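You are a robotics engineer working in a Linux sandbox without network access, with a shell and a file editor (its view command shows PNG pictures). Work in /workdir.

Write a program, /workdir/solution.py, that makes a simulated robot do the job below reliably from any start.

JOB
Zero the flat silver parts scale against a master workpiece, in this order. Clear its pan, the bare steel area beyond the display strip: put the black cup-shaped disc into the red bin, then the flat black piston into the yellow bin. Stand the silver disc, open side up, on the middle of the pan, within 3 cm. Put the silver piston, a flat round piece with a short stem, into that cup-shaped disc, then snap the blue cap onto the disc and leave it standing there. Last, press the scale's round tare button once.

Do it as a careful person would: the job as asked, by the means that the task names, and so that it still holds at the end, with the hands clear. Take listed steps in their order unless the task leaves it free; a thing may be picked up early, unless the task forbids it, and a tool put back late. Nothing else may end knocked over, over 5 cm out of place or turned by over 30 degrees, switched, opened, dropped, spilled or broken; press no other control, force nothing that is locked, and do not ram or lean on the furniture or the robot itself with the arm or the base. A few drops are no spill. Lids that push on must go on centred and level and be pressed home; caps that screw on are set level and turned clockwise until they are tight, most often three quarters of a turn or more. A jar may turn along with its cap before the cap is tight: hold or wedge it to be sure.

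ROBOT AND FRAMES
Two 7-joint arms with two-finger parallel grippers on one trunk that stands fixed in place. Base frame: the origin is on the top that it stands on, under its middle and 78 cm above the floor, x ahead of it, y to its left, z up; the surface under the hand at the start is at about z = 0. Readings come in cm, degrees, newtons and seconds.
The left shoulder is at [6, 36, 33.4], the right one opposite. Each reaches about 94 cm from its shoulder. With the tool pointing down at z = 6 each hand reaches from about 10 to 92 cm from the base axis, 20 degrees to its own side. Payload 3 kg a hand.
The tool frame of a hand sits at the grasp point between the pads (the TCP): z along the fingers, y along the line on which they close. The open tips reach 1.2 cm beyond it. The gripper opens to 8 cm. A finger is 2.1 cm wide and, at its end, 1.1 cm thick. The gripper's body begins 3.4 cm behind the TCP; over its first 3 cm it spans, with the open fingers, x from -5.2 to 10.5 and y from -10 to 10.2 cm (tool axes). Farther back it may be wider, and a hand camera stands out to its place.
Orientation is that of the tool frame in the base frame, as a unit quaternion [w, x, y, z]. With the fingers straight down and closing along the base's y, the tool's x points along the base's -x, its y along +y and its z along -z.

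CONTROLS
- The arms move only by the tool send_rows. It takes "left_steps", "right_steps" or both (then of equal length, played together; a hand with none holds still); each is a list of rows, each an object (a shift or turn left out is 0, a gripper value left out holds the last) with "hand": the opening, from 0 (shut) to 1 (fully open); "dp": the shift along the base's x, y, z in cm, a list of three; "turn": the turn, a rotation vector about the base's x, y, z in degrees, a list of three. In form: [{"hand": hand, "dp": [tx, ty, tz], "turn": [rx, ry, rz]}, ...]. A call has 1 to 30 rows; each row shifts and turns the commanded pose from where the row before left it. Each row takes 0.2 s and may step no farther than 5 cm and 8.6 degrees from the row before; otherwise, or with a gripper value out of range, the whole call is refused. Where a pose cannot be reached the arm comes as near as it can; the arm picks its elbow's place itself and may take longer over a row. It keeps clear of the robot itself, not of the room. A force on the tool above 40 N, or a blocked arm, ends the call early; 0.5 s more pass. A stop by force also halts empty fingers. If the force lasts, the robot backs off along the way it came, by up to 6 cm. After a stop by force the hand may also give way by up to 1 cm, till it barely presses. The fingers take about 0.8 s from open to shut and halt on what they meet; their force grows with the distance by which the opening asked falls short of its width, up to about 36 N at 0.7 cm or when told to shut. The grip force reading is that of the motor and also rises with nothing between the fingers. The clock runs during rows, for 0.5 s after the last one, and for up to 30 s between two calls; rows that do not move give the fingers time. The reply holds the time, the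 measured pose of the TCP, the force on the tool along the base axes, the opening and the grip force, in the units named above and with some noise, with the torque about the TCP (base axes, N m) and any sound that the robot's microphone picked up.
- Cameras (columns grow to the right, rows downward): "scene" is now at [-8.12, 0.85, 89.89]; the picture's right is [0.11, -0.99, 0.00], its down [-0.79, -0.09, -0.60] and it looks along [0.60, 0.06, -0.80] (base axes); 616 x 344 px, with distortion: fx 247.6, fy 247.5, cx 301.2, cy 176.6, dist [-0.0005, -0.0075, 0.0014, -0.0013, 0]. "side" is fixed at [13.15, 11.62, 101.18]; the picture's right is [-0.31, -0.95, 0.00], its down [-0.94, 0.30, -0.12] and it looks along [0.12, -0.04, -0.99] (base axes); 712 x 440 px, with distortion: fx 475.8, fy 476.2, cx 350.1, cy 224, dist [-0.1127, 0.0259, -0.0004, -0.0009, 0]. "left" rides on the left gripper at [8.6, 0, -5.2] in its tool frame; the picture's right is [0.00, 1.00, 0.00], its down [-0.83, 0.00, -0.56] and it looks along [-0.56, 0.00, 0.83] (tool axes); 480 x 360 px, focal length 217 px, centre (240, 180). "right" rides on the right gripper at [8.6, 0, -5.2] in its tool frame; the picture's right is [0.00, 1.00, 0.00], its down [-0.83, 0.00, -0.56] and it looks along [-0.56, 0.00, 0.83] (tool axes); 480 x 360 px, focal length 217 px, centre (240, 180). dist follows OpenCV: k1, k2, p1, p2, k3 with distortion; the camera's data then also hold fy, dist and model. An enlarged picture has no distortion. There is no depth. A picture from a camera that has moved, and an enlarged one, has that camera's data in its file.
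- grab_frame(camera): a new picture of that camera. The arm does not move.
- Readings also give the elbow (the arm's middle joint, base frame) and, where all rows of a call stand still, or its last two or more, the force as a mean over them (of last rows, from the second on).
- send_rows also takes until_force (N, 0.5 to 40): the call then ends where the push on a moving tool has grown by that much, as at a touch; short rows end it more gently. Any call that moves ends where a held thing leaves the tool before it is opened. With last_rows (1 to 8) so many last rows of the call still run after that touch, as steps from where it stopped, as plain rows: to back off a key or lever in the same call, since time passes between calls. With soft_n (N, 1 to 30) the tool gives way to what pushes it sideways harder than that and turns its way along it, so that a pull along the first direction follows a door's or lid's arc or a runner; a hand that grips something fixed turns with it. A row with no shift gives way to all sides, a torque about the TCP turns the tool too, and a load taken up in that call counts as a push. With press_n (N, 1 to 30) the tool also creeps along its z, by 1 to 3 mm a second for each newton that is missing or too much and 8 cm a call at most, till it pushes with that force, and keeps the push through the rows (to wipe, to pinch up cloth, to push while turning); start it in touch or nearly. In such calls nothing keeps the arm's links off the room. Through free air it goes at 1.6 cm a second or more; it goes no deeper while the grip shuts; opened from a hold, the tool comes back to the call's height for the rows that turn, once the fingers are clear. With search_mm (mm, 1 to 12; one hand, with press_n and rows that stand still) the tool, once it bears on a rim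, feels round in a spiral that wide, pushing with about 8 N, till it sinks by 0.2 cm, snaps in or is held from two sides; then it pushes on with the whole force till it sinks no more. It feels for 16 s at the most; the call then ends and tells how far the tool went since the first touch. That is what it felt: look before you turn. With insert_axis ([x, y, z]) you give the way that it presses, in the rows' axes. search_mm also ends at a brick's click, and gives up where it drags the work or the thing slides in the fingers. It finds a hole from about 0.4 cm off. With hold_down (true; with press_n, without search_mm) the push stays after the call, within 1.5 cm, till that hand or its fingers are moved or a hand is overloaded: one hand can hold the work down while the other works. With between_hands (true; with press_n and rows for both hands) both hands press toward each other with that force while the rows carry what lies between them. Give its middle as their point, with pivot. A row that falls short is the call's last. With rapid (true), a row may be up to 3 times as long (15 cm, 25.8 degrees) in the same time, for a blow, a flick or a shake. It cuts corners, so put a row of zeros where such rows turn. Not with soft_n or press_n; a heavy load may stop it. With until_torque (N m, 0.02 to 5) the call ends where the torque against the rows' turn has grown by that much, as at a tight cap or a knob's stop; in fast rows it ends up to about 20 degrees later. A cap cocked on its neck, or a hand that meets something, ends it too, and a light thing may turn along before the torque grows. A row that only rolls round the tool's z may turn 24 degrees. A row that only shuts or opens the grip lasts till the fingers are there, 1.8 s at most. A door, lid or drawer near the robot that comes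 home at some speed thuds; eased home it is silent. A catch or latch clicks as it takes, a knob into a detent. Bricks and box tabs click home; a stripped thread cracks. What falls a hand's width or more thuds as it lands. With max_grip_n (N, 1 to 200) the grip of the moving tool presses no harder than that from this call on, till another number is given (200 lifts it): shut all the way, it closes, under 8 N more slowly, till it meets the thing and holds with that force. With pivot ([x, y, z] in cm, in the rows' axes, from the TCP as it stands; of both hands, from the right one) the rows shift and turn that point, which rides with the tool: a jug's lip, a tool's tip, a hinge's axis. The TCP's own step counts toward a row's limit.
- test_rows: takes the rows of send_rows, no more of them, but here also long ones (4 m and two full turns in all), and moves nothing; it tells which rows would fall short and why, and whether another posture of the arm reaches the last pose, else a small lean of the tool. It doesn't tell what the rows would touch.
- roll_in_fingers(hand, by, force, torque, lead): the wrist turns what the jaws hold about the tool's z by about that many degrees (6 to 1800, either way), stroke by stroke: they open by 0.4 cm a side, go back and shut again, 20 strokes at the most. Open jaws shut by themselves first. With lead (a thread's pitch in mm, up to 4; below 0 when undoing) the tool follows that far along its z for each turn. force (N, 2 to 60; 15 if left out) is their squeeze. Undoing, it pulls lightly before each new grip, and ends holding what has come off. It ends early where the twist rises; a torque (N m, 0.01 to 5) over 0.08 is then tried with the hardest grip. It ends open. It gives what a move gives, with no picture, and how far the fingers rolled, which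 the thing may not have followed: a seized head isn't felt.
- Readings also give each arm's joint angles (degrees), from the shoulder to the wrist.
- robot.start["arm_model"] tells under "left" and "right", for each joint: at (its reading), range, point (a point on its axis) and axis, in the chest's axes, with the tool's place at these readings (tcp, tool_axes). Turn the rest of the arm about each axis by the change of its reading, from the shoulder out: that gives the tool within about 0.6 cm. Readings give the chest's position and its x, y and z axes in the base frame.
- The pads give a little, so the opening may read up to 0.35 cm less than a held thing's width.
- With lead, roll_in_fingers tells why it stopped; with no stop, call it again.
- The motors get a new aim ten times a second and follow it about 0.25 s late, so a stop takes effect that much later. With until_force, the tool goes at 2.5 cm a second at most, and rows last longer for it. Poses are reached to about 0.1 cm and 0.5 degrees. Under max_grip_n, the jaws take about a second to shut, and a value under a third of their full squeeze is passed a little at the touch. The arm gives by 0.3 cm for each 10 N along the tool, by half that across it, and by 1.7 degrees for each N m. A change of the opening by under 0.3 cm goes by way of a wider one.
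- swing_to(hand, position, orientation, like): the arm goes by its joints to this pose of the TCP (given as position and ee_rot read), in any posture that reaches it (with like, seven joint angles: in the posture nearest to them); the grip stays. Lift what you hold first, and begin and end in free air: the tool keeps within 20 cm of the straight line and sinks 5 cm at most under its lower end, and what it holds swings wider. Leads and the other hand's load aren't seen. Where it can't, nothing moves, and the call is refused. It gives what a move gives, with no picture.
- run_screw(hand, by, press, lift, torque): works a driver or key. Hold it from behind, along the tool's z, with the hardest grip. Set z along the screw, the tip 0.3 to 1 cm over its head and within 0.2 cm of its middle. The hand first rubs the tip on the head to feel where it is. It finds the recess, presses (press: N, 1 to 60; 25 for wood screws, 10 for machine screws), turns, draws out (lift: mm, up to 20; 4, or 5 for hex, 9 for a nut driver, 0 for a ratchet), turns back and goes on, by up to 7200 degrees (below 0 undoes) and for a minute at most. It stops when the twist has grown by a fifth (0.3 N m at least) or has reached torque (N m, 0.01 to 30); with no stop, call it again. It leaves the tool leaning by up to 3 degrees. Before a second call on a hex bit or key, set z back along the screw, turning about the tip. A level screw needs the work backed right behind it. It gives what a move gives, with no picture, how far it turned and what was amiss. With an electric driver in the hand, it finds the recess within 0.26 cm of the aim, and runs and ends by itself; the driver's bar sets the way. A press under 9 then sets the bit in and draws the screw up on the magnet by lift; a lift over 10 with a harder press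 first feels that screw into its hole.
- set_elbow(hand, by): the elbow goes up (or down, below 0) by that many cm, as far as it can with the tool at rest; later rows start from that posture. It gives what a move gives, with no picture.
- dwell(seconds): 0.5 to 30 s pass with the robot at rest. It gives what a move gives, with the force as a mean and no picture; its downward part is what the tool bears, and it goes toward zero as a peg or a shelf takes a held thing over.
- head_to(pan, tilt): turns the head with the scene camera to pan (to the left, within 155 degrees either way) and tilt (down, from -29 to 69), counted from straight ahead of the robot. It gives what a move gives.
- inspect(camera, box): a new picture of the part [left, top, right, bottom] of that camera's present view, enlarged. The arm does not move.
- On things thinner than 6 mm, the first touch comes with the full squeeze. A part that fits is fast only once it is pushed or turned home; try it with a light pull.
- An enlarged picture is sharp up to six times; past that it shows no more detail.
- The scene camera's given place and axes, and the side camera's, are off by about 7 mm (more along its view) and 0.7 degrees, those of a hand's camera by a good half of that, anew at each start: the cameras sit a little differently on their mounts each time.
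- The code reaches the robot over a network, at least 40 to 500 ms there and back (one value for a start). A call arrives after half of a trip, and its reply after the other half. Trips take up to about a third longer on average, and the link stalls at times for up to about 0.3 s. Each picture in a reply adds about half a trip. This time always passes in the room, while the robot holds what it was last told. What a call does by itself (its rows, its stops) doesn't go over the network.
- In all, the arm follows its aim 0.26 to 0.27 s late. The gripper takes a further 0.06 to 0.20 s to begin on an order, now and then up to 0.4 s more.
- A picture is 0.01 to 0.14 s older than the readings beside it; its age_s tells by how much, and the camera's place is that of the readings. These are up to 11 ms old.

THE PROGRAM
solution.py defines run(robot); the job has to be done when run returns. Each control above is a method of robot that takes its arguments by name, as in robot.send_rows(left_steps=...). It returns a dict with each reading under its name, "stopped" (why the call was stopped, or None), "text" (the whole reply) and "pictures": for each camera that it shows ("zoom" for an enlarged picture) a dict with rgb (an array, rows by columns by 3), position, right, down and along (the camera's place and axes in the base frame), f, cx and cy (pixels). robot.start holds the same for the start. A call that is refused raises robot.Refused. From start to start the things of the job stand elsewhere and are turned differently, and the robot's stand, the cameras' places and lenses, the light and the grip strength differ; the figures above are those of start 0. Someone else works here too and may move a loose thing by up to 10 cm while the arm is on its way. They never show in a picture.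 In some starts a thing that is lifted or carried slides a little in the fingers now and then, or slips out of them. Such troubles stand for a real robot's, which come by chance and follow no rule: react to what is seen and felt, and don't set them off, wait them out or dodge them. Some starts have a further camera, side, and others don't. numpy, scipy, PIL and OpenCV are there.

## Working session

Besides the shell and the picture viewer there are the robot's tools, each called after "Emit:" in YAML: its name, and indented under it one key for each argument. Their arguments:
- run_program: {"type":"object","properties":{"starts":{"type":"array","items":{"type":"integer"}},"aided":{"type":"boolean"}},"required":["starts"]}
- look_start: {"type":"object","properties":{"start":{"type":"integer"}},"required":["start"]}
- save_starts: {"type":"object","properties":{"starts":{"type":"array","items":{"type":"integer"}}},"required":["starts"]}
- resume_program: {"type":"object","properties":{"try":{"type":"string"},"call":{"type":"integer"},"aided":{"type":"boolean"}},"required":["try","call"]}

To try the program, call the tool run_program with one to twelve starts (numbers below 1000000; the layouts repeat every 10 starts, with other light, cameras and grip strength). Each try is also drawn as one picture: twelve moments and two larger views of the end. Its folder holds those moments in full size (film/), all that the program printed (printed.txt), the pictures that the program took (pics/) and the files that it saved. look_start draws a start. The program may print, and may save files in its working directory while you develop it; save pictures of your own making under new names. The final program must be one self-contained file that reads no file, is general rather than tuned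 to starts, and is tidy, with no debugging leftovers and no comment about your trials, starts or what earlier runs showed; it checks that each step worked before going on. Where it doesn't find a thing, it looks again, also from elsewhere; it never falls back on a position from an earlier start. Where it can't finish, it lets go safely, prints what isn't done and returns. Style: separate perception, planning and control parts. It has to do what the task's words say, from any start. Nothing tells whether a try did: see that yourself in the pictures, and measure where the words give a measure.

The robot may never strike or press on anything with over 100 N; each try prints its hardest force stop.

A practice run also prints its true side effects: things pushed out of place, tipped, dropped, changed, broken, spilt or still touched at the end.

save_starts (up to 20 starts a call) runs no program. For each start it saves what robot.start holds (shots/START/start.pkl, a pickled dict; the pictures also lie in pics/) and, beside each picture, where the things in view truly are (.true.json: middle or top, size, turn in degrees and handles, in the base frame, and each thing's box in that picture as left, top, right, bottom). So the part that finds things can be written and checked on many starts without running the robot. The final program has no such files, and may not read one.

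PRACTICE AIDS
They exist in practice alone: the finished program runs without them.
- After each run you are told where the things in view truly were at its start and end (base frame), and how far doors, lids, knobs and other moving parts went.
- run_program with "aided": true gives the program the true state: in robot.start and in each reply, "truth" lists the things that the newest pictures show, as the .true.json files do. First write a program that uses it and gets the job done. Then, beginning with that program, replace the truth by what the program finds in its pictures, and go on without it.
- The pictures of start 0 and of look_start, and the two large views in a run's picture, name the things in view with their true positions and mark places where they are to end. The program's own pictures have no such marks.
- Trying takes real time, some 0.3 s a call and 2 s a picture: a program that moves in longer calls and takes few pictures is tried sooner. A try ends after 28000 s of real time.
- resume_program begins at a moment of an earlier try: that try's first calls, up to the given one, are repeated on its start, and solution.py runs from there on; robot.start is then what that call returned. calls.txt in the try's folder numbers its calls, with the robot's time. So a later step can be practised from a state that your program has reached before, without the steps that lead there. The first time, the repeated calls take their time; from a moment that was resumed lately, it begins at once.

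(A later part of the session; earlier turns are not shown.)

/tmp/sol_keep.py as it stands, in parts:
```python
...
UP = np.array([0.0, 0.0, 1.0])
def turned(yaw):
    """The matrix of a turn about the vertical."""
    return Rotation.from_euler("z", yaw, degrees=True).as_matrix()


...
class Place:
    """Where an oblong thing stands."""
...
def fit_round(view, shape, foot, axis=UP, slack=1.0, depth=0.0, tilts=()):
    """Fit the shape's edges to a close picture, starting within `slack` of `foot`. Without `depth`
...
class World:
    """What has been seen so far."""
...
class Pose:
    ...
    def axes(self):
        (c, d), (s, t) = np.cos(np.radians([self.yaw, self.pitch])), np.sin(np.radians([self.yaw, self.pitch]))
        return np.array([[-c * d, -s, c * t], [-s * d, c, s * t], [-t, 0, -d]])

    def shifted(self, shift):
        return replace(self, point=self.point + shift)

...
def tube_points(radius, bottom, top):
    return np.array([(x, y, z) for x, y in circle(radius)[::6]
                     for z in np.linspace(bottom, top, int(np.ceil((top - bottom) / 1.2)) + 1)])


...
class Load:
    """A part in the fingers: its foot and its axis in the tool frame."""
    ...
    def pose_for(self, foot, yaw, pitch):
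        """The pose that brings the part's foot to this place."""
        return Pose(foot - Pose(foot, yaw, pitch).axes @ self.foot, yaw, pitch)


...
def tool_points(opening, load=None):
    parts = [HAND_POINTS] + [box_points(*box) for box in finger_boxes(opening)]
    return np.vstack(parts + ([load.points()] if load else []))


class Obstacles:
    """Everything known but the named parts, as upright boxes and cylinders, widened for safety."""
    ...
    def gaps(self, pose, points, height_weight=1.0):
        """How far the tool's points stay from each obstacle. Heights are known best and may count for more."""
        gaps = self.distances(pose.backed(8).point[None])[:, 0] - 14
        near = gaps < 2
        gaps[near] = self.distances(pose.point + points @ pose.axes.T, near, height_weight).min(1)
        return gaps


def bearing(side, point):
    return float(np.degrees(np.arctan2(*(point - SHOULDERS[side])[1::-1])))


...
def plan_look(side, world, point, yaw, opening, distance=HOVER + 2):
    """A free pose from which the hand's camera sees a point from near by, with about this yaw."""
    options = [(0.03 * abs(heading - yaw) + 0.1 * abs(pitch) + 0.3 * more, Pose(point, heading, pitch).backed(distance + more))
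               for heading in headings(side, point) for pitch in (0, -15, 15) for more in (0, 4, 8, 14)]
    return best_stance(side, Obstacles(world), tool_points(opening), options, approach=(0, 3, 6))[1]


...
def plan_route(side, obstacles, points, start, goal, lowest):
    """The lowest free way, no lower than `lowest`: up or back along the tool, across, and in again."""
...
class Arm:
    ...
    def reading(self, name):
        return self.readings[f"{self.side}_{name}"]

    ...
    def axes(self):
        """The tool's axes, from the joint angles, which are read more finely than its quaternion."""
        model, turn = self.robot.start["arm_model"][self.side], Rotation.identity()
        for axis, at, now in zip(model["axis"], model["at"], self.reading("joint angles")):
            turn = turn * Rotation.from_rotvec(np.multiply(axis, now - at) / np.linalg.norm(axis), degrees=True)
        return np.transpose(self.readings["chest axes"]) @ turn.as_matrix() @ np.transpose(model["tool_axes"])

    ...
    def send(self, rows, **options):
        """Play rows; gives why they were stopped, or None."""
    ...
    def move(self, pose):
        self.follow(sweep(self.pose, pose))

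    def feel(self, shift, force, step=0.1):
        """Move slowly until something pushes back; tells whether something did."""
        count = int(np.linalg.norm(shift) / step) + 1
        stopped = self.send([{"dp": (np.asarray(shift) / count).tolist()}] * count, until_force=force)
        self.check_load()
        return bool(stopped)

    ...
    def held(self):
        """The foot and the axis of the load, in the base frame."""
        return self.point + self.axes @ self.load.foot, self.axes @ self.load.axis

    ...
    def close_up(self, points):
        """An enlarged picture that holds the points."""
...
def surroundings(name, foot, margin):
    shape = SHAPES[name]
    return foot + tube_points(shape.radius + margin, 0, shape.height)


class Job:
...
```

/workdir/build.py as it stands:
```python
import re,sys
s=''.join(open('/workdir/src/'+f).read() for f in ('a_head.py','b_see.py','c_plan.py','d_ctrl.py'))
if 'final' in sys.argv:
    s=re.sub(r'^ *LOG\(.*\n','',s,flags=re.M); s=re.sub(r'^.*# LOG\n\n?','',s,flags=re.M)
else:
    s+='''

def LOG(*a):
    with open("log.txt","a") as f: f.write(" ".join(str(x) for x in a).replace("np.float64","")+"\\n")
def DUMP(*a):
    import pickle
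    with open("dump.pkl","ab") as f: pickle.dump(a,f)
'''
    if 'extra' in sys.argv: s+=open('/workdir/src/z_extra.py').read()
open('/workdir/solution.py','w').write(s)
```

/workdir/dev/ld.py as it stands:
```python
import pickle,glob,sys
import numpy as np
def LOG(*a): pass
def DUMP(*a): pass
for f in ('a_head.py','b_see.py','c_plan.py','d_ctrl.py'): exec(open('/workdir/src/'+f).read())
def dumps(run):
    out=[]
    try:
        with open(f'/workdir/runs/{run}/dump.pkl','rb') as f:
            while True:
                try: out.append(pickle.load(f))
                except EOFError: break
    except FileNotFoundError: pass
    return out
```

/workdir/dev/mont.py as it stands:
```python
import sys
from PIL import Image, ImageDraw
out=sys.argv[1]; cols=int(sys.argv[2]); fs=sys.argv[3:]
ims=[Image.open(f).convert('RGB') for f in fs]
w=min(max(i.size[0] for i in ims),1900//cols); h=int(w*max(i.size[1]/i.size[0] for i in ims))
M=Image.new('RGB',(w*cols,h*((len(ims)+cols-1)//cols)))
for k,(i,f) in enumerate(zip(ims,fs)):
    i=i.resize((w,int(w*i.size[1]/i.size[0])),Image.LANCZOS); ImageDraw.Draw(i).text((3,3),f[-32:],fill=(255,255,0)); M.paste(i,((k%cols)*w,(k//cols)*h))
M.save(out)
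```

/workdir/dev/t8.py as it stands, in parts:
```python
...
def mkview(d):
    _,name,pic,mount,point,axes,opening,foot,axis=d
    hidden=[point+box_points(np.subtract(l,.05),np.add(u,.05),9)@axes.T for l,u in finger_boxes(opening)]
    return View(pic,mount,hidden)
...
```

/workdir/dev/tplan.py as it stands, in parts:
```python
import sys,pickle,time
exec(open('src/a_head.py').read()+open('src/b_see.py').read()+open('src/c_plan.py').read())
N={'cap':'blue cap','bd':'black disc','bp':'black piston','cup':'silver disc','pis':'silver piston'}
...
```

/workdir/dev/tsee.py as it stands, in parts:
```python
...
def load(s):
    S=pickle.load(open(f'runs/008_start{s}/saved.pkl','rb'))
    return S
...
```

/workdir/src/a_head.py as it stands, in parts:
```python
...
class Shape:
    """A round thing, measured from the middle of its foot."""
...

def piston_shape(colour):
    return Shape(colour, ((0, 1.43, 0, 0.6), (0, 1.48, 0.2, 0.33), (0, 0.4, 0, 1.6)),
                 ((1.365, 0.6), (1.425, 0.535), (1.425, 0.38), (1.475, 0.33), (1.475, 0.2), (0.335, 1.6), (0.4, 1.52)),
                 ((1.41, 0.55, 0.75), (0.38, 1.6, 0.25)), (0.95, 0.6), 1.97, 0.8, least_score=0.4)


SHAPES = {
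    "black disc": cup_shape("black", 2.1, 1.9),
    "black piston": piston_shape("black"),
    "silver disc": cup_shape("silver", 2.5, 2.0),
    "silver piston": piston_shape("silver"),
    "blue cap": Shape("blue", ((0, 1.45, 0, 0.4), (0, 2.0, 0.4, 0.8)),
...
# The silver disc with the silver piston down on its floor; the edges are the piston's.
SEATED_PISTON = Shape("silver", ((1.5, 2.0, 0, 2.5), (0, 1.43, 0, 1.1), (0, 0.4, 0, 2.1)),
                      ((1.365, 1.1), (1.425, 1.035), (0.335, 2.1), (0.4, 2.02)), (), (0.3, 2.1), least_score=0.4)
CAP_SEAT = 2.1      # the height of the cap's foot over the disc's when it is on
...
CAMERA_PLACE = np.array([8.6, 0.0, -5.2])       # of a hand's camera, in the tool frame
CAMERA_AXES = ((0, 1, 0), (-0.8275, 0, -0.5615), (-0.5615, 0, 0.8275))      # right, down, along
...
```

```bash
cd /workdir && python - <<'EOF'
s=open('src/a_head.py').read()
old=s[s.index('def piston_shape'):s.index('SHAPES = {')]
new='''def piston_shape(colour):
    return Shape(colour, ((0, 1.43, 0, 0.6), (0, 1.48, 0.26, 0.34), (0, 0.4, 0, 1.55)),
                 ((1.365, 0.6), (1.425, 0.535), (1.425, 0.385), (1.47, 0.26), (1.42, 0.07), (0.335, 1.55), (0.4, 1.49)),
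                 ((1.41, 0.55, 0.75), (0.38, 1.55, 0.25)), (0.95, 0.6), 1.97, 0.8, least_score=0.4)


'''
s=s.replace(old,new).replace("(0, 0.4, 0, 2.1)),","(0, 0.4, 0, 2.05)),").replace("(0.335, 2.1), (0.4, 2.02)), (), (0.3, 2.1)","(0.335, 2.05), (0.4, 1.99)), (), (0.3, 2.05)")
open('src/a_head.py','w').write(s)
EOF
cat > dev/t11.py <<'EOF'
__name__='x'
exec(open('/workdir/dev/t8.py').read())
D=dumps('012_start22')
for k,d in enumerate(D[:64]):
    view=mkview(d); foot,axis=d[7],d[8]; shape=SHAPES[d[1]]
    free=fit_round(view,shape,foot,axis,slack=1.0,depth=.8,tilts=[d[5][:,1]])
    pic=d[2]; A=np.column_stack([pic[k] for k in ("right","down","along")])@np.array(CAMERA_AXES); P=pic['position']-A@CAMERA_PLACE
    print(k,d[1],((free.foot-P)@A).round(2),((free.foot-d[4])@d[5]).round(2),round(float(np.degrees(np.arctan2((free.axis@A)[0],-(free.axis@A)[2]))),1),round(free.score,2),round(d[6],2), np.degrees(Rotation.from_matrix(A.T@d[5]).as_rotvec()).round(2))
d=D[0]; cv2.imwrite('/tmp/a.png',np.hstack([D[0][2]['rgb'],D[2][2]['rgb'],dumps('012_start29')[0][2]['rgb']])[...,::-1])
EOF
time python dev/t11.py
```

```text
0 black disc [-0.46 -0.01  3.28] [-0.46 -0.08  3.35] 13.3 0.73 3.78 [-0.02  0.06  0.03]
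1 black piston [-0.06 -0.    2.09] [-0.04 -0.09  2.16] -0.3 0.67 0.65 [-0.04  0.05 -0.04]
2 silver disc [-0.21  0.    1.95] [-0.18 -0.07  2.  ] 0.2 0.53 3.81 [0.06 0.1  0.13]
3 silver piston [-0.04 -0.01  1.99] [-0.09 -0.09  2.07] -0.0 0.74 0.66 [0.05 0.04 0.1 ]
4 silver piston [-0.   -0.01  2.08] [-0.04 -0.05  2.15] -1.7 0.77 0.66 [0.08 0.09 0.09]
5 silver piston [ 0.01 -0.01  2.08] [-0.02 -0.09  2.16] -1.9 0.75 0.66 [0.02 0.06 0.07]
6 silver piston [ 0.06 -0.01  2.06] [ 0.05 -0.04  2.13] -3.8 0.74 0.66 [0.06 0.02 0.04]
7 silver piston [ 0.07 -0.    2.05] [ 0.05 -0.07  2.09] -4.3 0.76 0.66 [ 0.02  0.09 -0.02]
8 silver piston [ 0.11 -0.    2.04] [ 0.09 -0.08  2.11] -5.9 0.76 0.66 [ 0.04  0.08 -0.07]
9 silver piston [ 0.11 -0.01  2.04] [ 0.1  -0.06  2.08] -6.0 0.75 0.66 [0.04 0.06 0.09]
10 silver piston [ 0.1  -0.01  2.04] [ 0.09 -0.1   2.08] -6.0 0.74 0.66 [0.05 0.05 0.02]
11 silver piston [ 0.15 -0.    2.02] [ 0.12 -0.07  2.08] -7.5 0.74 0.66 [0.06 0.14 0.08]
12 silver piston [ 0.16 -0.    2.01] [ 0.14 -0.08  2.05] -7.6 0.75 0.66 [ 0.06  0.08 -0.04]
13 silver piston [ 0.19 -0.01  2.01] [ 0.18 -0.08  2.06] -8.5 0.74 0.66 [0.12 0.03 0.21]
14 silver piston [ 0.18 -0.    2.  ] [ 0.16 -0.08  2.04] -8.4 0.74 0.66 [0.03 0.1  0.19]
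15 silver piston [ 0.18 -0.01  2.  ] [ 0.18 -0.07  2.08] -8.3 0.73 0.66 [0.05 0.04 0.04]
16 silver piston [ 0.16 -0.    2.01] [0.14 0.01 2.09] -8.1 0.73 0.66 [ 0.14 -0.02  0.08]
17 silver piston [ 0.18 -0.    2.  ] [0.14 0.   2.06] -8.5 0.75 0.66 [ 0.    0.01 -0.05]
18 silver piston [ 0.04 -0.01  1.89] [ 0.01 -0.04  1.98] 0.2 0.75 0.65 [0.03 0.03 0.05]
19 silver piston [ 0.05 -0.    1.89] [ 0.01 -0.06  1.95] 0.0 0.74 0.65 [0.02 0.03 0.02]
20 silver piston [ 0.04 -0.01  1.89] [-0.01 -0.06  1.94] -0.1 0.75 0.65 [0.03 0.03 0.12]
21 silver piston [ 0.06 -0.01  1.88] [-0.   -0.05  1.92] -0.4 0.74 0.65 [0.07 0.09 0.05]
22 silver piston [ 0.05 -0.    1.89] [ 0.03 -0.09  1.97] -0.6 0.73 0.65 [0.02 0.04 0.04]
23 silver piston [ 0.07 -0.    1.88] [ 0.01 -0.05  1.96] -0.8 0.74 0.65 [ 0.01 -0.01 -0.06]
24 silver piston [ 0.06 -0.    2.11] [ 0.03 -0.04  2.17] -0.9 0.72 0.65 [0.04 0.07 0.08]
25 silver piston [ 0.08 -0.01  2.11] [ 0.04 -0.06  2.17] -1.8 0.74 0.65 [0.06 0.08 0.07]
26 silver piston [ 0.08 -0.01  2.1 ] [ 0.05 -0.08  2.17] -1.8 0.74 0.65 [0.01 0.04 0.08]
27 silver piston [ 0.1  -0.    2.09] [ 0.06 -0.06  2.1 ] -2.0 0.75 0.65 [ 0.1   0.12 -0.03]
28 silver piston [ 0.1  -0.    2.09] [ 0.05 -0.05  2.11] -2.3 0.74 0.65 [0.02 0.02 0.07]
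29 silver piston [ 0.1  -0.01  2.09] [ 0.05 -0.05  2.14] -2.3 0.74 0.65 [ 0.07  0.09 -0.02]
30 silver piston [ 0.1  -0.01  2.09] [ 0.06 -0.08  2.13] -2.3 0.74 0.65 [-0.   -0.01 -0.02]
31 silver piston [ 0.09 -0.    2.09] [ 0.05 -0.07  2.14] -2.0 0.73 0.65 [0.09 0.12 0.05]
32 silver piston [ 0.1  -0.    2.09] [ 0.05 -0.04  2.18] -2.3 0.73 0.65 [0.04 0.02 0.06]
33 silver piston [ 0.1  -0.    1.91] [ 0.04 -0.09  1.96] 0.2 0.74 0.67 [-0.01  0.    0.09]
34 silver piston [0.11 0.   1.91] [ 0.1  -0.07  2.  ] -0.1 0.73 0.67 [0.02 0.01 0.01]
35 silver piston [ 0.12 -0.    1.9 ] [ 0.07 -0.06  1.96] -0.9 0.74 0.67 [0.04 0.05 0.11]
36 silver piston [ 0.14 -0.    1.89] [ 0.13 -0.06  1.97] -1.5 0.74 0.67 [0.08 0.12 0.  ]
37 silver piston [ 0.15 -0.    1.88] [ 0.12 -0.05  1.93] -1.5 0.73 0.67 [ 0.04  0.1  -0.  ]
38 silver piston [ 0.15 -0.    1.89] [ 0.12 -0.06  1.93] -1.7 0.74 0.67 [0.03 0.08 0.  ]
39 silver piston [ 0.14 -0.    1.89] [ 0.08 -0.06  1.95] -1.7 0.74 0.67 [0.04 0.06 0.09]
40 silver piston [ 0.15 -0.    2.33] [ 0.13 -0.06  2.42] -1.8 0.75 0.67 [0.03 0.05 0.06]
41 silver piston [ 0.19 -0.    2.31] [ 0.14 -0.05  2.37] -3.4 0.74 0.67 [ 0.01  0.04 -0.07]
42 silver piston [0.21 0.   2.31] [ 0.18 -0.04  2.4 ] -4.0 0.74 0.67 [ 0.03  0.04 -0.09]
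43 silver piston [0.22 0.01 2.31] [ 0.2  -0.06  2.34] -4.6 0.73 0.67 [0.05 0.13 0.11]
44 silver piston [0.25 0.   2.29] [ 0.2  -0.02  2.33] -5.4 0.73 0.67 [0.03 0.06 0.15]
45 silver piston [0.23 0.   2.3 ] [ 0.16 -0.07  2.35] -5.3 0.73 0.67 [ 0.01  0.01 -0.02]
46 silver piston [0.23 0.   2.3 ] [ 0.18 -0.03  2.35] -4.9 0.71 0.67 [0.03 0.03 0.11]
47 silver piston [ 0.26 -0.    2.28] [ 0.24 -0.03  2.35] -5.4 0.73 0.67 [ 0.01  0.02 -0.04]
48 silver piston [ 0.01 -0.01  1.82] [ 0.03 -0.09  1.88] -0.6 0.75 0.65 [ 0.05 -0.02  0.18]
49 silver piston [ 0.   -0.01  1.82] [ 0.02 -0.09  1.88] -0.7 0.74 0.65 [ 0.03  0.12 -0.01]
50 silver piston [0.02 0.   1.82] [ 0.03 -0.09  1.87] -1.6 0.76 0.65 [-0.03  0.1   0.03]
51 silver piston [ 0.01 -0.    1.83] [ 0.02 -0.09  1.88] -1.6 0.76 0.65 [0.06 0.03 0.07]
52 silver piston [0.03 0.   1.81] [ 0.04 -0.06  1.87] -1.8 0.75 0.64 [0.02 0.13 0.08]
53 silver piston [ 0.03 -0.    1.81] [ 0.04 -0.08  1.88] -1.6 0.75 0.64 [0.02 0.14 0.07]
54 silver piston [ 0.03 -0.01  1.81] [ 0.04 -0.09  1.87] -2.0 0.75 0.65 [0.06 0.06 0.  ]
55 silver piston [ 0.04 -0.01  1.81] [ 0.05 -0.1   1.86] -2.3 0.73 0.65 [0.01 0.08 0.09]
56 silver piston [ 0.03 -0.01  1.81] [ 0.05 -0.1   1.87] -2.2 0.76 0.65 [0.05 0.07 0.07]
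57 silver piston [ 0.03 -0.    1.82] [ 0.04 -0.07  1.86] -2.3 0.76 0.65 [0.01 0.13 0.07]
58 silver piston [ 0.03 -0.01  1.81] [ 0.06 -0.09  1.85] -2.1 0.72 0.65 [0.06 0.09 0.  ]
59 silver piston [ 0.08 -0.    1.79] [ 0.11 -0.08  1.83] -3.6 0.76 0.65 [0.02 0.05 0.05]
60 silver piston [ 0.07 -0.    1.79] [ 0.08 -0.09  1.83] -3.5 0.76 0.65 [ 0.09  0.04 -0.03]
61 silver piston [ 0.06 -0.01  1.8 ] [ 0.08 -0.1   1.84] -3.6 0.75 0.65 [0.03 0.06 0.02]
62 silver piston [ 0.07 -0.    1.79] [ 0.08 -0.07  1.83] -3.3 0.77 0.65 [0.03 0.03 0.11]
63 silver piston [ 0.01 -0.    1.86] [-0.04 -0.05  1.92] -0.1 0.74 0.67 [0.03 0.03 0.06]
real	0m39.340s
user	0m34.932s
sys	0m4.557s
```

View /tmp/a.png

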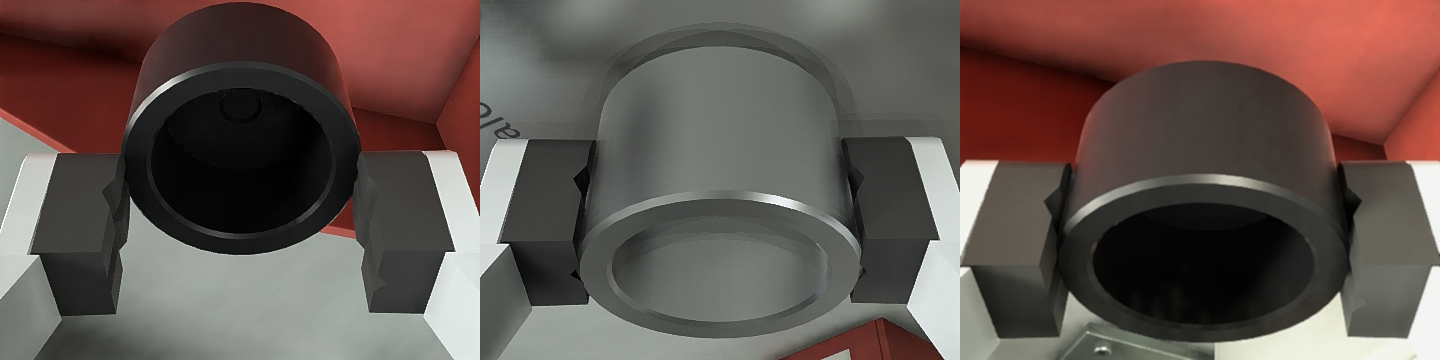

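```bash
cd /workdir && sed -n 75,135p runs/012_start22/calls.txt | tr '\n' ';' | cut -c1-2000; ls src; cat src/z_extra.py 2>/dev/null | head -30
```

```text
75 160.0 s send_rows;76 165.6 s send_rows;77 165.7 s grab_frame;78 174.2 s send_rows;79 178.4 s send_rows;80 178.5 s grab_frame;81 179.3 s inspect;82 184.2 s send_rows;83 186.7 s send_rows;84 187.9 s send_rows;85 189.5 s send_rows;86 192.8 s send_rows;87 192.9 s grab_frame;88 193.7 s inspect;89 193.9 s inspect;90 195.7 s send_rows;91 202.3 s send_rows;92 205.7 s send_rows;93 205.8 s grab_frame;94 206.5 s inspect;95 209.2 s send_rows;96 209.3 s inspect;97 212.7 s send_rows;98 214.3 s send_rows;99 219.1 s send_rows;100 219.2 s inspect;101 220.8 s grab_frame;102 222.8 s send_rows;103 225.6 s send_rows;104 226.8 s send_rows;105 228.4 s send_rows;106 231.4 s send_rows;107 231.5 s inspect;108 232.2 s grab_frame;109 235.3 s send_rows;110 239.4 s send_rows;111 239.4 s grab_frame;112 240.2 s inspect;113 242.7 s send_rows;114 242.8 s inspect;115 245.2 s send_rows;116 247.0 s send_rows;117 252.2 s send_rows;118 252.3 s inspect;119 256.1 s send_rows;120 258.3 s send_rows;121 260.5 s send_rows;122 262.7 s send_rows;123 264.9 s send_rows;124 267.1 s send_rows;125 269.3 s send_rows;126 270.7 s send_rows;127 270.8 s inspect;128 274.5 s send_rows;129 276.7 s send_rows;130 278.9 s send_rows;131 280.7 s send_rows;132 282.1 s send_rows;133 282.2 s inspect;134 285.8 s send_rows;135 288.1 s send_rows;
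a_head.py
b_see.py
c_plan.py
d_ctrl.py
```

```bash
cd /workdir && cat > src/z_extra.py <<'EOF'

def run(robot):
    job = Job(robot); w = job.world; arm = job.arm
    w.scale = Place(21.5,-4.7,0); w.pallet = Place(50.2,4.8,0); w.bins = {'red': Place(28.6,19.0,285), 'yellow': Place(39.7,-29.2,172)}
    w.parts['silver disc'] = np.array([23.42,-4.7,1.8])
    arm.mount = np.array(MOUNT)
    name = 'silver piston'; disc = SHAPES['silver disc']
    arm.load = Load(name, np.array([-0.09,-0.09,2.07]), np.array([0,0,-1.0]))
    yaw = arm.pose.yaw
    trials = [(t, o) for t in (8, -8, 0) for o in ((0,0),(0.15,0),(-0.15,0),(0,0.15),(0,-0.15),(0,0.25),(-0.3,0),(-0.15,0.15))]
    for tilt, off in trials:
        cup = w.parts['silver disc']
        arm.move(arm.load.pose_for(cup + 4.1*UP, yaw, arm.load.upright_pitch))
        picture = arm.close_up(np.vstack([surroundings(name, arm.held()[0], 0.6), cup + tube_points(2.4, 2, 2.5)])).picture
        foot, axis = arm.held()
        free = fit_round(arm.view(picture, with_load=False), SHAPES[name], foot, axis, slack=1.0, depth=0.8, tilts=[arm.axes[:, 1]])
        arm.load = Load(name, (free.foot - arm.point) @ arm.axes, free.axis @ arm.axes)
        seen = fit_round(arm.view(picture), disc, cup, slack=0.8)
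        print('   load', arm.load.foot.round(2), round(arm.load.upright_pitch,1), round(free.score,2), 'cup moved', ((seen.foot-cup)@turned(yaw)).round(2), round(seen.score,2))
        cup = w.parts['silver disc'] = seen.foot
        pose = arm.load.pose_for(cup + 2.5*UP, yaw, arm.load.upright_pitch + tilt)
        lean = (pose.axes @ arm.load.axis) * [1,1,0]
        u = lean/np.linalg.norm(lean) if tilt else turned(yaw)[:,0]
        v = np.cross(UP, u)
        pose = pose.shifted(u*(off[0] - (0.1 if tilt else 0)) + v*off[1])
        arm.move(pose.shifted(0.9*UP))
        arm.send([{"dp": (pose.point + 0.6*UP - arm.point).tolist()}, {}])
        hit = arm.feel(pose.point - 0.5*UP - arm.point, 2.5)
        e = arm.point - pose.point
        print(tilt, off, 'hit' if hit else 'IN ', 'err u,v,z', np.array([e@u, e@v, e[2]]).round(2), arm.reading('wrist_force'))
        arm.send([{"dp": [0,0,0.3]}]*4)
EOF
python - <<'EOF'
exec(open('/workdir/dev/ld.py').read())
m=dumps('012_start22')[3][3]
open('/workdir/src/z_extra.py','a').write(f"\nMOUNT={m.tolist()}\n")
EOF
python build.py extra
```

```text
(no output)
```

Emit:
resume_program:
  try: "012_start22"
  call: 117

```text
start 22: the program crashed; ended at 253 s after 1 calls; force stops 0; side effects: piston is still touched; picture: runs/014_start22/film.png
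truly, at the start (base frame, cm): disc middle [26.4, -9.1, 2.9], turned 82.0 degrees; rejects bin middle [28.5, 18.9, 2.5], turned -75.0 degrees; piston middle [24.3, -2.6, 2.6], turned -93.0 degrees; pistons bin middle [39.5, -29.2, 2.5], turned 172.0 degrees; disc middle [15.5, 9.5, 1.3], turned 166.0 degrees; parts scale pan top [23.3, -4.8, 1.8], turned -90.0 degrees; piston middle [35.5, -1.4, 0.8], turned -10.0 degrees; parts scale tare button middle [15.3, -10.0, 1.9], slid to -0.0 (shut 0.0, open 0.2); disc middle [46.4, 11.1, 16.1], turned 0.0 degrees; pallet plate middle [49.5, 4.8, 13.0], turned 0.0 degrees; emergency stop middle [39.0, 39.9, 8.1], slid to 0.0 (shut 0.0, open 0.8); conveyor stop button middle [33.2, 39.9, 6.0], slid to -0.0 (shut 0.0, open 0.4); conveyor start button middle [33.2, 43.8, 6.0], slid to -0.0 (shut 0.0, open 0.4); belt speed dial middle [34.1, 48.5, 6.4], turned to 0.0 degrees (shut -45.0, open 45.0); cap middle [32.0, -16.8, 0.4], turned 0.0 degrees
truly, at the end (base frame, cm): disc middle [29.0, 18.8, 1.4], turned 45.0 degrees; rejects bin middle [28.5, 18.9, 2.5], turned -75.0 degrees; piston middle [39.9, -29.1, 1.1], turned -119.0 degrees; pistons bin middle [39.5, -29.2, 2.5], turned 172.0 degrees; disc middle [23.3, -4.8, 3.1], turned 166.0 degrees; parts scale pan top [23.3, -4.8, 1.8], turned -90.0 degrees; piston middle [23.3, -4.7, 6.8], turned -10.0 degrees; parts scale tare button middle [15.3, -10.0, 1.9], slid to -0.0 (shut 0.0, open 0.2); parts scale middle [21.5, -4.8, 0.9], turned -90.0 degrees; cap middle [32.0, -16.8, 0.4], turned 0.0 degrees; pallet plate middle [49.5, 4.8, 13.0], turned 0.0 degrees; disc middle [46.4, 11.1, 16.1], turned 0.0 degrees; pallet gate middle [37.1, 65.0, 13.5], slid to 0.0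 (shut 0.0, open 2.4); press lever middle [33.5, 90.5, 32.0], turned to -0.0 degrees (shut 0.0, open 90.0); destination switch middle [34.3, 55.3, 6.4], turned to -45.0 degrees (shut -45.0, open 45.0); main switch middle [39.6, 55.3, 6.4], turned to 90.0 degrees (shut 0.0, open 90.0)
truly, parts that move: parts scale tare button slides from 0 (shut) to 2 (open) mm: -0 at the start, -0 to -0 on the way, -0 at the end; emergency stop slides from 0 (shut) to 8 (open) mm: 0 at the start, 0 to 0 on the way, 0 at the end; conveyor stop button slides from 0 (shut) to 4 (open) mm: -0 at the start, -0 to -0 on the way, -0 at the end; conveyor start button slides from 0 (shut) to 4 (open) mm: -0 at the start, -0 to -0 on the way, -0 at the end; belt speed dial turns from -45 (shut) to 45 (open) degrees: 0 at the start, 0 to 0 on the way, 0 at the end; pallet gate slides from 0 (shut) to 24 (open) mm: 0 at the start, 0 to 0 on the way, 0 at the end; press lever turns from 0 (shut) to 90 (open) degrees: -0 at the start, -0 to -0 on the way, -0 at the end; destination switch turns from -45 (shut) to 45 (open) degrees: -45 at the start, -45 to -45 on the way, -45 at the end
Traceback (most recent call last):
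  File "solution.py", line 1516, in run
    picture = arm.close_up(np.vstack([surroundings(name, arm.held()[0], 0.6), cup + tube_points(2.4, 2, 2.5)])).picture
              ~~~~~~~~~~~~^^^^^^^^^^^^^^^^^^^^^^^^^^^^^^^^^^^^^^^^^^^^^^^^^^^^^^^^^^^^^^^^^^^^^^^^^^^^^^^^^^^^^
  File "solution.py", line 985, in close_up
    lens = self.robot.start["pictures"][self.side]
           ~~~~~~~~~~~~~~~~~~~~~~~~~~~~^^^^^^^^^^^
KeyError: 'right'
```

```bash
cd /workdir && sed -i 's|^    job = Job(robot); w = job.world; arm = job.arm|    robot.start["pictures"] = robot.grab_frame(camera="right")["pictures"]\n&|' src/z_extra.py && python build.py extra
```

```text
(no output)
```

Emit:
resume_program:
  try: "012_start22"
  call: 117

```text
start 22: the program ran to its end; ended at 456 s after 145 calls; force stops 0; side effects: piston is still touched; picture: runs/015_start22/film.png
truly, at the start (base frame, cm): disc middle [26.4, -9.1, 2.9], turned 82.0 degrees; rejects bin middle [28.5, 18.9, 2.5], turned -75.0 degrees; piston middle [24.3, -2.6, 2.6], turned -93.0 degrees; pistons bin middle [39.5, -29.2, 2.5], turned 172.0 degrees; disc middle [15.5, 9.5, 1.3], turned 166.0 degrees; parts scale pan top [23.3, -4.8, 1.8], turned -90.0 degrees; piston middle [35.5, -1.4, 0.8], turned -10.0 degrees; parts scale tare button middle [15.3, -10.0, 1.9], slid to -0.0 (shut 0.0, open 0.2); disc middle [46.4, 11.1, 16.1], turned 0.0 degrees; pallet plate middle [49.5, 4.8, 13.0], turned 0.0 degrees; emergency stop middle [39.0, 39.9, 8.1], slid to 0.0 (shut 0.0, open 0.8); conveyor stop button middle [33.2, 39.9, 6.0], slid to -0.0 (shut 0.0, open 0.4); conveyor start button middle [33.2, 43.8, 6.0], slid to -0.0 (shut 0.0, open 0.4); belt speed dial middle [34.1, 48.5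, 6.4], turned to 0.0 degrees (shut -45.0, open 45.0); cap middle [32.0, -16.8, 0.4], turned 0.0 degrees
truly, at the end (base frame, cm): disc middle [29.0, 18.8, 1.4], turned 45.0 degrees; rejects bin middle [28.5, 18.9, 2.5], turned -75.0 degrees; piston middle [39.9, -29.1, 1.1], turned -119.0 degrees; pistons bin middle [39.5, -29.2, 2.5], turned 172.0 degrees; disc middle [23.5, -4.6, 3.1], turned 166.0 degrees; parts scale pan top [23.3, -4.8, 1.8], turned -90.0 degrees; piston middle [23.3, -4.5, 6.2], turned -15.0 degrees; parts scale tare button middle [15.3, -10.0, 1.9], slid to -0.0 (shut 0.0, open 0.2); parts scale middle [21.5, -4.8, 0.9], turned -90.0 degrees; cap middle [32.0, -16.8, 0.4], turned 0.0 degrees; pallet plate middle [49.5, 4.8, 13.0], turned 0.0 degrees; disc middle [46.4, 11.1, 16.1], turned 0.0 degrees; pallet gate middle [37.1, 65.0, 13.5], slid to 0.0 (shut 0.0, open 2.4); press lever middle [33.5, 90.5, 32.0], turned to -0.0 degrees (shut 0.0, open 90.0); destination switch middle [34.3, 55.3, 6.4], turned to -45.0 degrees (shut -45.0, open 45.0); main switch middle [39.6, 55.3, 6.4], turned to 90.0 degrees (shut 0.0, open 90.0)
truly, parts that move: parts scale tare button slides from 0 (shut) to 2 (open) mm: -0 at the start, -0 to -0 on the way, -0 at the end; emergency stop slides from 0 (shut) to 8 (open) mm: 0 at the start, 0 to 0 on the way, 0 at the end; conveyor stop button slides from 0 (shut) to 4 (open) mm: -0 at the start, -0 to -0 on the way, -0 at the end; conveyor start button slides from 0 (shut) to 4 (open) mm: -0 at the start, -0 to -0 on the way, -0 at the end; belt speed dial turns from -45 (shut) to 45 (open) degrees: 0 at the start, 0 to 0 on the way, 0 at the end; pallet gate slides from 0 (shut) to 24 (open) mm: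 0 at the start, 0 to 0 on the way, 0 at the end; press lever turns from 0 (shut) to 90 (open) degrees: -0 at the start, -0 to -0 on the way, -0 at the end; destination switch turns from -45 (shut) to 45 (open) degrees: -45 at the start, -45 to -45 on the way, -45 at the end

8 (0, 0.25) hit err u,v,z [-0.   -0.07  0.15] [-0.5, 0.3, 1.0]
   load [-0.04 -0.07  2.15] 2.4 0.75 cup moved [-0.01  0.03  0.  ] 0.62
8 (-0.3, 0) hit err u,v,z [-0.04 -0.03 -0.04] [0.1, -0.3, 0.2]
   load [-0.03 -0.07  2.15] 2.1 0.76 cup moved [ 0.04 -0.    0.  ] 0.62
8 (-0.15, 0.15) hit err u,v,z [-0.   -0.   -0.03] [-0.2, 0.3, 0.2]
   load [ 0.   -0.09  2.15] 2.2 0.75 cup moved [-0.04 -0.12  0.  ] 0.62
-8 (0, 0) IN  err u,v,z [ 0.03 -0.01 -0.52] [0.1, -0.2, -0.3]
   load [-0.02 -0.05  2.13] 1.9 0.75 cup moved [0.01 0.01 0.  ] 0.61
-8 (0.15, 0) hit err u,v,z [ 0.05 -0.01  0.19] [-0.6, -0.3, -0.8]
   load [-0.06 -0.07  2.15] 2.1 0.76 cup moved [ 0.07 -0.04  0.  ] 0.62
-8 (-0.15, 0) hit err u,v,z [ 0.09  0.03 -0.12] [-0.3, -0.1, -0.1]
   load [-0.02 -0.11  2.14] 2.8 0.74 cup moved [-0.01  0.01  0.  ] 0.62
-8 (0, 0.15) hit err u,v,z [-0.03 -0.04  0.  ] [0.4, -0.6, 0.4]
   load [-0.01 -0.07  2.11] 2.5 0.75 cup moved [-0.    0.08  0.  ] 0.61
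-8 (0, -0.15) hit err u,v,z [-0.09 -0.05  0.1 ] [-0.7, -0.3, 0.6]
   load [-0.04 -0.08  2.13] 2.6 0.75 cup moved [ 0.02 -0.02  0.  ] 0.62
-8 (0, 0.25) hit err u,v,z [-0.04  0.07  0.15] [-0.2, -0.7, -0.2]
   load [ 0.   -0.07  2.13] 2.6 0.75 cup moved [-0.04  0.01  0.  ] 0.61
-8 (-0.3, 0) hit err u,v,z [-0.03 -0.02 -0.03] [-0.5, 0.7, 0.0]
   load [-0.07 -0.09  2.13] 2.2 0.75 cup moved [0.07 0.   0.  ] 0.63
-8 (-0.15, 0.15) hit err u,v,z [0.11 0.02 0.08] [-0.3, -0.3, 0.4]
   load [-0.04 -0.06  2.12] 2.2 0.74 cup moved [-0.01  0.04  0.  ] 0.63
0 (0, 0) IN  err u,v,z [ 0.03 -0.08 -0.5 ] [-0.8, 0.8, 1.3]
   load [-0.03 -0.09  2.13] 2.3 0.75 cup moved [ 0.02 -0.04  0.  ] 0.63
0 (0.15, 0) hit err u,v,z [ 0.02 -0.   -0.02] [1.1, 0.2, -0.7]
   load [-0.01 -0.04  2.1 ] 2.6 0.74 cup moved [0.02 0.03 0.  ] 0.62
0 (-0.15, 0) hit err u,v,z [-0.02 -0.06  0.03] [0.7, 0.7, 0.0]
   load [-0.02 -0.07  2.14] 3.3 0.74 cup moved [-0.03 -0.02  0.  ] 0.62
0 (0, 0.15) hit err u,v,z [ 0.06  0.   -0.  ] [-0.4, -0.7, -0.5]
   load [-0.04 -0.08  2.11] 3.0 0.73 cup moved [0.01 0.   0.  ] 0.62
0 (0, -0.15) hit err u,v,z [-0.03  0.04 -0.  ] [-0.1, 0.2, 2.4]
   load [-0.04 -0.09  2.09] 3.1 0.74 cup moved [0.01 0.   0.  ] 0.62
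0 (0, 0.25) hit err u,v,z [ 0.1  -0.08  0.04] [0.5, 0.1, 1.0]
   load [-0.04 -0.1   2.12] 3.0 0.73 cup moved [-0.01 -0.01  0.  ] 0.61
0 (-0.3, 0) hit err u,v,z [-0.09  0.02 -0.01] [-0.7, 0.7, 0.3]
   load [-0.05 -0.11  2.11] 3.0 0.73 cup moved [0.02 0.02 0.  ] 0.6
0 (-0.15, 0.15) hit err u,v,z [-0.02  0.01  0.  ] [-0.4, -0.1, 0.2]
```

```bash
cd /workdir && cat runs/015_start22/printed.txt | head -16
```

```text
   load [-0.08 -0.07  1.97] 0.0 0.76 cup moved [-0.05 -0.07 -0.  ] 0.61
8 (0, 0) IN  err u,v,z [ 0.02 -0.05 -0.31] [0.3, -0.5, -0.4]
   load [-0.07 -0.06  2.  ] 0.2 0.76 cup moved [-0.02  0.02  0.  ] 0.61
8 (0.15, 0) hit err u,v,z [-0.01 -0.01  0.14] [0.1, -0.4, 0.3]
   load [-0.04 -0.11  2.02] 1.4 0.73 cup moved [-0.01 -0.01  0.  ] 0.61
8 (-0.15, 0) hit err u,v,z [-0.   -0.05 -0.09] [0.4, 0.3, 0.2]
   load [-0.01 -0.07  2.1 ] 2.0 0.75 cup moved [0.09 0.06 0.  ] 0.64
8 (0, 0.15) hit err u,v,z [-0.01  0.    0.09] [-0.5, 0.9, 1.2]
   load [-0.07 -0.08  2.16] 1.6 0.75 cup moved [-0.02 -0.02  0.  ] 0.62
8 (0, -0.15) hit err u,v,z [-0.1   0.05  0.03] [0.1, 0.0, 1.4]
   load [-0.03 -0.11  2.13] 1.8 0.74 cup moved [ 0. -0.  0.] 0.63
8 (0, 0.25) hit err u,v,z [-0.   -0.07  0.15] [-0.5, 0.3, 1.0]
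   load [-0.04 -0.07  2.15] 2.4 0.75 cup moved [-0.01  0.03  0.  ] 0.62
8 (-0.3, 0) hit err u,v,z [-0.04 -0.03 -0.04] [0.1, -0.3, 0.2]
   load [-0.03 -0.07  2.15] 2.1 0.76 cup moved [ 0.04 -0.    0.  ] 0.62
8 (-0.15, 0.15) hit err u,v,z [-0.   -0.   -0.03] [-0.2, 0.3, 0.2]
```

```bash
cd /workdir && python - <<'EOF'
s=open('src/z_extra.py').read()
s=s.replace("for t in (8, -8, 0) for o in ((0,0),(0.15,0),(-0.15,0),(0,0.15),(0,-0.15),(0,0.25),(-0.3,0),(-0.15,0.15))","for o in ((0,0),(0.15,0),(-0.15,0),(0,0.15),(0,-0.15),(0,0.25),(-0.25,0),(0.25,0),(0.15,-0.15)) for t in (8, -8)")
s=s.replace("u*(off[0] - (0.1 if tilt else 0))","u*(off[0] - 0.5)")
s=s.replace("""        hit = arm.feel(pose.point - 0.5*UP - arm.point, 2.5)
""","""        d = pose.point + 0.18*UP - arm.point
        rows = [{"dp": (d/4).tolist()}]*4 + [{"dp": ((0.9*u - 0.2*UP)/12).tolist()}]*12 + [{"dp": ((0.15*u - 0.48*UP)/7).tolist()}]*7
        hit = arm.send(rows, until_force=2.5)
""")
s=s.replace("print(tilt, off,","print('TRIAL', tilt, off,")
open('src/z_extra.py','w').write(s)
EOF
python build.py extra
```

```text
(no output)
```

Emit:
resume_program:
  try: "012_start22"
  call: 117

```text
start 22: the program ran to its end; ended at 434 s after 109 calls; force stops 0; side effects: piston is still touched; picture: runs/016_start22/film.png
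truly, at the start (base frame, cm): disc middle [26.4, -9.1, 2.9], turned 82.0 degrees; rejects bin middle [28.5, 18.9, 2.5], turned -75.0 degrees; piston middle [24.3, -2.6, 2.6], turned -93.0 degrees; pistons bin middle [39.5, -29.2, 2.5], turned 172.0 degrees; disc middle [15.5, 9.5, 1.3], turned 166.0 degrees; parts scale pan top [23.3, -4.8, 1.8], turned -90.0 degrees; piston middle [35.5, -1.4, 0.8], turned -10.0 degrees; parts scale tare button middle [15.3, -10.0, 1.9], slid to -0.0 (shut 0.0, open 0.2); disc middle [46.4, 11.1, 16.1], turned 0.0 degrees; pallet plate middle [49.5, 4.8, 13.0], turned 0.0 degrees; emergency stop middle [39.0, 39.9, 8.1], slid to 0.0 (shut 0.0, open 0.8); conveyor stop button middle [33.2, 39.9, 6.0], slid to -0.0 (shut 0.0, open 0.4); conveyor start button middle [33.2, 43.8, 6.0], slid to -0.0 (shut 0.0, open 0.4); belt speed dial middle [34.1, 48.5, 6.4], turned to 0.0 degrees (shut -45.0, open 45.0); cap middle [32.0, -16.8, 0.4], turned 0.0 degrees
truly, at the end (base frame, cm): disc middle [29.0, 18.8, 1.4], turned 45.0 degrees; rejects bin middle [28.5, 18.9, 2.5], turned -75.0 degrees; piston middle [39.9, -29.1, 1.1], turned -119.0 degrees; pistons bin middle [39.5, -29.2, 2.5], turned 172.0 degrees; disc middle [24.2, -4.6, 3.1], turned 165.0 degrees; parts scale pan top [23.3, -4.8, 1.8], turned -90.0 degrees; piston middle [24.1, -4.6, 5.8], turned -15.0 degrees; parts scale tare button middle [15.3, -10.0, 1.9], slid to -0.0 (shut 0.0, open 0.2); parts scale middle [21.5, -4.8, 0.9], turned -90.0 degrees; cap middle [32.0, -16.8, 0.4], turned 0.0 degrees; pallet plate middle [49.5, 4.8, 13.0], turned 0.0 degrees; disc middle [46.4, 11.1, 16.1], turned 0.0 degrees; pallet gate middle [37.1, 65.0, 13.5], slid to 0.0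 (shut 0.0, open 2.4); press lever middle [33.5, 90.5, 32.0], turned to -0.0 degrees (shut 0.0, open 90.0); destination switch middle [34.3, 55.3, 6.4], turned to -45.0 degrees (shut -45.0, open 45.0); main switch middle [39.6, 55.3, 6.4], turned to 90.0 degrees (shut 0.0, open 90.0)
truly, parts that move: parts scale tare button slides from 0 (shut) to 2 (open) mm: -0 at the start, -0 to -0 on the way, -0 at the end; emergency stop slides from 0 (shut) to 8 (open) mm: 0 at the start, 0 to 0 on the way, 0 at the end; conveyor stop button slides from 0 (shut) to 4 (open) mm: -0 at the start, -0 to -0 on the way, -0 at the end; conveyor start button slides from 0 (shut) to 4 (open) mm: -0 at the start, -0 to -0 on the way, -0 at the end; belt speed dial turns from -45 (shut) to 45 (open) degrees: 0 at the start, 0 to 0 on the way, 0 at the end; pallet gate slides from 0 (shut) to 24 (open) mm: 0 at the start, 0 to 0 on the way, 0 at the end; press lever turns from 0 (shut) to 90 (open) degrees: -0 at the start, -0 to -0 on the way, -0 at the end; destination switch turns from -45 (shut) to 45 (open) degrees: -45 at the start, -45 to -45 on the way, -45 at the end
0.1 0.76 cup moved [-0.05 -0.07 -0.  ] 0.61
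TRIAL 8 (0, 0) IN  err u,v,z [ 1.1   0.   -0.41] [-0.2, -1.1, 0.0]
   load [-0.06 -0.06  2.07] -0.3 0.74 cup moved [-0.62  0.02  0.  ] 0.6
TRIAL -8 (0, 0) IN  err u,v,z [ 1.06 -0.03 -0.51] [1.0, -0.7, -0.4]
   load [-0.09 -0.05  2.08] -0.0 0.77 cup moved [ 0.56 -0.02  0.  ] 0.64
TRIAL 8 (0.15, 0) IN  err u,v,z [ 0.95  0.08 -0.6 ] [0.4, 0.3, -0.1]
   load [-0.07 -0.05  2.06] -0.0 0.75 cup moved [-0.71 -0.08  0.  ] 0.62
TRIAL -8 (0.15, 0) IN  err u,v,z [ 0.98  0.08 -0.55] [0.7, 0.2, 0.3]
   load [-0.09 -0.08  2.04] -0.2 0.76 cup moved [0.79 0.03 0.  ] 0.29
TRIAL 8 (-0.15, 0) hit err u,v,z [-0.07 -0.02  0.06] [-0.1, 0.0, 0.9]
   load [-0.07 -0.03  2.05] 0.2 0.75 cup moved [-0.11 -0.01  0.  ] 0.61
TRIAL -8 (-0.15, 0) IN  err u,v,z [ 0.94  0.01 -0.56] [0.3, -0.2, -0.3]
   load [-0.07 -0.09  2.06] 0.2 0.77 cup moved [ 0.43 -0.09  0.  ] 0.64
TRIAL 8 (0, 0.15) hit err u,v,z [0.05 0.04 0.11] [-0.2, -0.5, 0.8]
   load [-0.09 -0.08  2.06] -0.1 0.77 cup moved [0. 0. 0.] 0.62
TRIAL -8 (0, 0.15) hit err u,v,z [0.26 0.07 0.06] [0.4, 0.7, -0.5]
   load [-0.09 -0.11  2.  ] 0.0 0.76 cup moved [0.02 0.05 0.  ] 0.63
TRIAL 8 (0, -0.15) hit err u,v,z [0.08 0.02 0.13] [0.2, 0.9, 0.8]
   load [-0.08 -0.07  2.07] -0.1 0.76 cup moved [-0.03  0.04  0.  ] 0.64
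TRIAL -8 (0, -0.15) IN  err u,v,z [ 1.05  0.09 -0.5 ] [0.5, 0.2, -0.5]
   load [-0.09 -0.06  2.06] 0.1 0.79 cup moved [ 0.56 -0.05  0.  ] 0.64
TRIAL 8 (0, 0.25) hit err u,v,z [0.21 0.06 0.09] [0.5, -0.2, 0.6]
   load [-0.11 -0.05  2.07] 0.2 0.78 cup moved [-0.03 -0.04  0.  ] 0.6
TRIAL -8 (0, 0.25) hit err u,v,z [ 0.27 -0.12  0.04] [0.2, 0.5, -0.3]
   load [-0.09 -0.07  2.06] 0.2 0.77 cup moved [0.02 0.01 0.  ] 0.62
TRIAL 8 (-0.25, 0) IN  err u,v,z [ 1.08  0.02 -0.52] [0.0, 0.6, 0.5]
   load [-0.11 -0.08  2.06] 0.0 0.77 cup moved [-0.36 -0.03  0.  ] 0.61
TRIAL -8 (-0.25, 0) IN  err u,v,z [ 0.96  0.1  -0.51] [-0.2, -0.4, 0.3]
   load [-0.09 -0.08  2.07] 0.3 0.8 cup moved [0.21 0.12 0.  ] 0.64
TRIAL 8 (0.25, 0) IN  err u,v,z [ 1.06  0.12 -0.52] [0.9, -1.0, 0.0]
   load [-0.12 -0.06  2.04] -0.0 0.76 cup moved [-0.86 -0.07  0.  ] 0.64
TRIAL -8 (0.25, 0) hit err u,v,z [0.05 0.01 0.25] [-0.1, 0.1, 0.9]
   load [-0.13 -0.08  2.37] -0.9 0.73 cup moved [-0.06  0.01  0.  ] 0.63
TRIAL 8 (0.15, -0.15) hit err u,v,z [ 0.28 -0.01  0.15] [0.1, -0.4, -0.2]
   load [-0.16 -0.07  2.38] -0.9 0.75 cup moved [-0.02 -0.01  0.  ] 0.65
TRIAL -8 (0.15, -0.15) IN  err u,v,z [ 1.08  0.09 -0.51] [0.6, 0.0, -0.3]
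```

```bash
cd /workdir && cat runs/016_start22/printed.txt | head -12
```

```text
   load [-0.09 -0.08  2.06] 0.1 0.76 cup moved [-0.05 -0.07 -0.  ] 0.61
TRIAL 8 (0, 0) IN  err u,v,z [ 1.1   0.   -0.41] [-0.2, -1.1, 0.0]
   load [-0.06 -0.06  2.07] -0.3 0.74 cup moved [-0.62  0.02  0.  ] 0.6
TRIAL -8 (0, 0) IN  err u,v,z [ 1.06 -0.03 -0.51] [1.0, -0.7, -0.4]
   load [-0.09 -0.05  2.08] -0.0 0.77 cup moved [ 0.56 -0.02  0.  ] 0.64
TRIAL 8 (0.15, 0) IN  err u,v,z [ 0.95  0.08 -0.6 ] [0.4, 0.3, -0.1]
   load [-0.07 -0.05  2.06] -0.0 0.75 cup moved [-0.71 -0.08  0.  ] 0.62
TRIAL -8 (0.15, 0) IN  err u,v,z [ 0.98  0.08 -0.55] [0.7, 0.2, 0.3]
   load [-0.09 -0.08  2.04] -0.2 0.76 cup moved [0.79 0.03 0.  ] 0.29
TRIAL 8 (-0.15, 0) hit err u,v,z [-0.07 -0.02  0.06] [-0.1, 0.0, 0.9]
   load [-0.07 -0.03  2.05] 0.2 0.75 cup moved [-0.11 -0.01  0.  ] 0.61
TRIAL -8 (-0.15, 0) IN  err u,v,z [ 0.94  0.01 -0.56] [0.3, -0.2, -0.3]
```

```bash
cd /workdir && rm src/z_extra.py && ls runs/012_start26/pics | tail -50 | grep png | tr '\n' ' '; cat > dev/t12.py <<'EOF'
exec(open('/workdir/dev/ld.py').read())
import time
w=World(); w.scale=Place(19,5.8,-1); w.pallet=Place(49.2,9.8,0); w.bins={'red':Place(26.5,26.3,190),'yellow':Place(39.8,-29.5,78)}
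w.parts={'black disc':np.array([16.18,4.98,1.8]),'black piston':np.array([23.5,9.8,1.8]),'silver disc':np.array([17.6,16.6,0]),'blue cap':np.array([29.3,-6,0])}
foot=w.parts['black disc']; shape=SHAPES['black disc']; side='right'
middle=bearing(side,foot)+20; last=None
O=Obstacles(w); pts=tool_points(6)
for turn, distance, aside in ((0, 17, 0), (-85, 10, 2), (-85, 5, 0), (0, 9, -3), (85, 10, -2), (85, 5, 0), (0, 5, 0)):
    aim = foot + shape.height * UP + turned(middle + turn) @ [abs(aside), aside, 0]
    t=time.time(); pose = plan_look(side, w, aim, middle + turn, 6, distance)
    print(middle+turn,pose,O.gaps(pose,pts).min().round(2), last and bool(plan_route(side,O,pts,last,pose,8)),round(time.time()-t,1)); last=pose
EOF
python dev/t12.py
```

```text
517_zoom.png 520_right.png 521_zoom.png 524_right.png 525_zoom.png 526_zoom.png 527_zoom.png 528_zoom.png 529_zoom.png 532_right.png 533_zoom.png 535_right.png 536_zoom.png 537_zoom.png 538_zoom.png 539_zoom.png 540_zoom.png 543_right.png 544_zoom.png 546_right.png 547_zoom.png 548_zoom.png 549_zoom.png 550_zoom.png 551_zoom.png 96.04932167623735 Pose(point=array([16.18,  4.98, 20.9 ]), yaw=np.float64(60.0), pitch=0) 1.8 None 0.1
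11.049321676237355 Pose(point=array([17.75961726,  7.326233  , 13.9       ]), yaw=np.float64(0.0), pitch=0) 2.03 False 0.3
11.049321676237355 Pose(point=array([16.18,  4.98,  8.9 ]), yaw=np.float64(60.0), pitch=0) 1.8 False 0.3
96.04932167623735 Pose(point=array([18.84714104,  8.27944824, 12.9       ]), yaw=np.float64(100.0), pitch=0) 1.36 True 0.1
181.04932167623735 Pose(point=array([14.14370921,  6.94303841, 13.9       ]), yaw=np.float64(180.0), pitch=0) 0.96 True 0.1
181.04932167623735 Pose(point=array([16.18,  4.98,  8.9 ]), yaw=np.float64(180.0), pitch=0) 2.85 True 0.1
96.04932167623735 Pose(point=array([16.18,  4.98,  8.9 ]), yaw=np.float64(60.0), pitch=0) 1.8 False 0.6
```

```bash
cd /workdir && python dev/mont.py /tmp/a.png 3 runs/012_start26/pics/543_right.png runs/012_start26/pics/544_zoom.png runs/012_start26/pics/551_zoom.png
```

```text
(no output)
```

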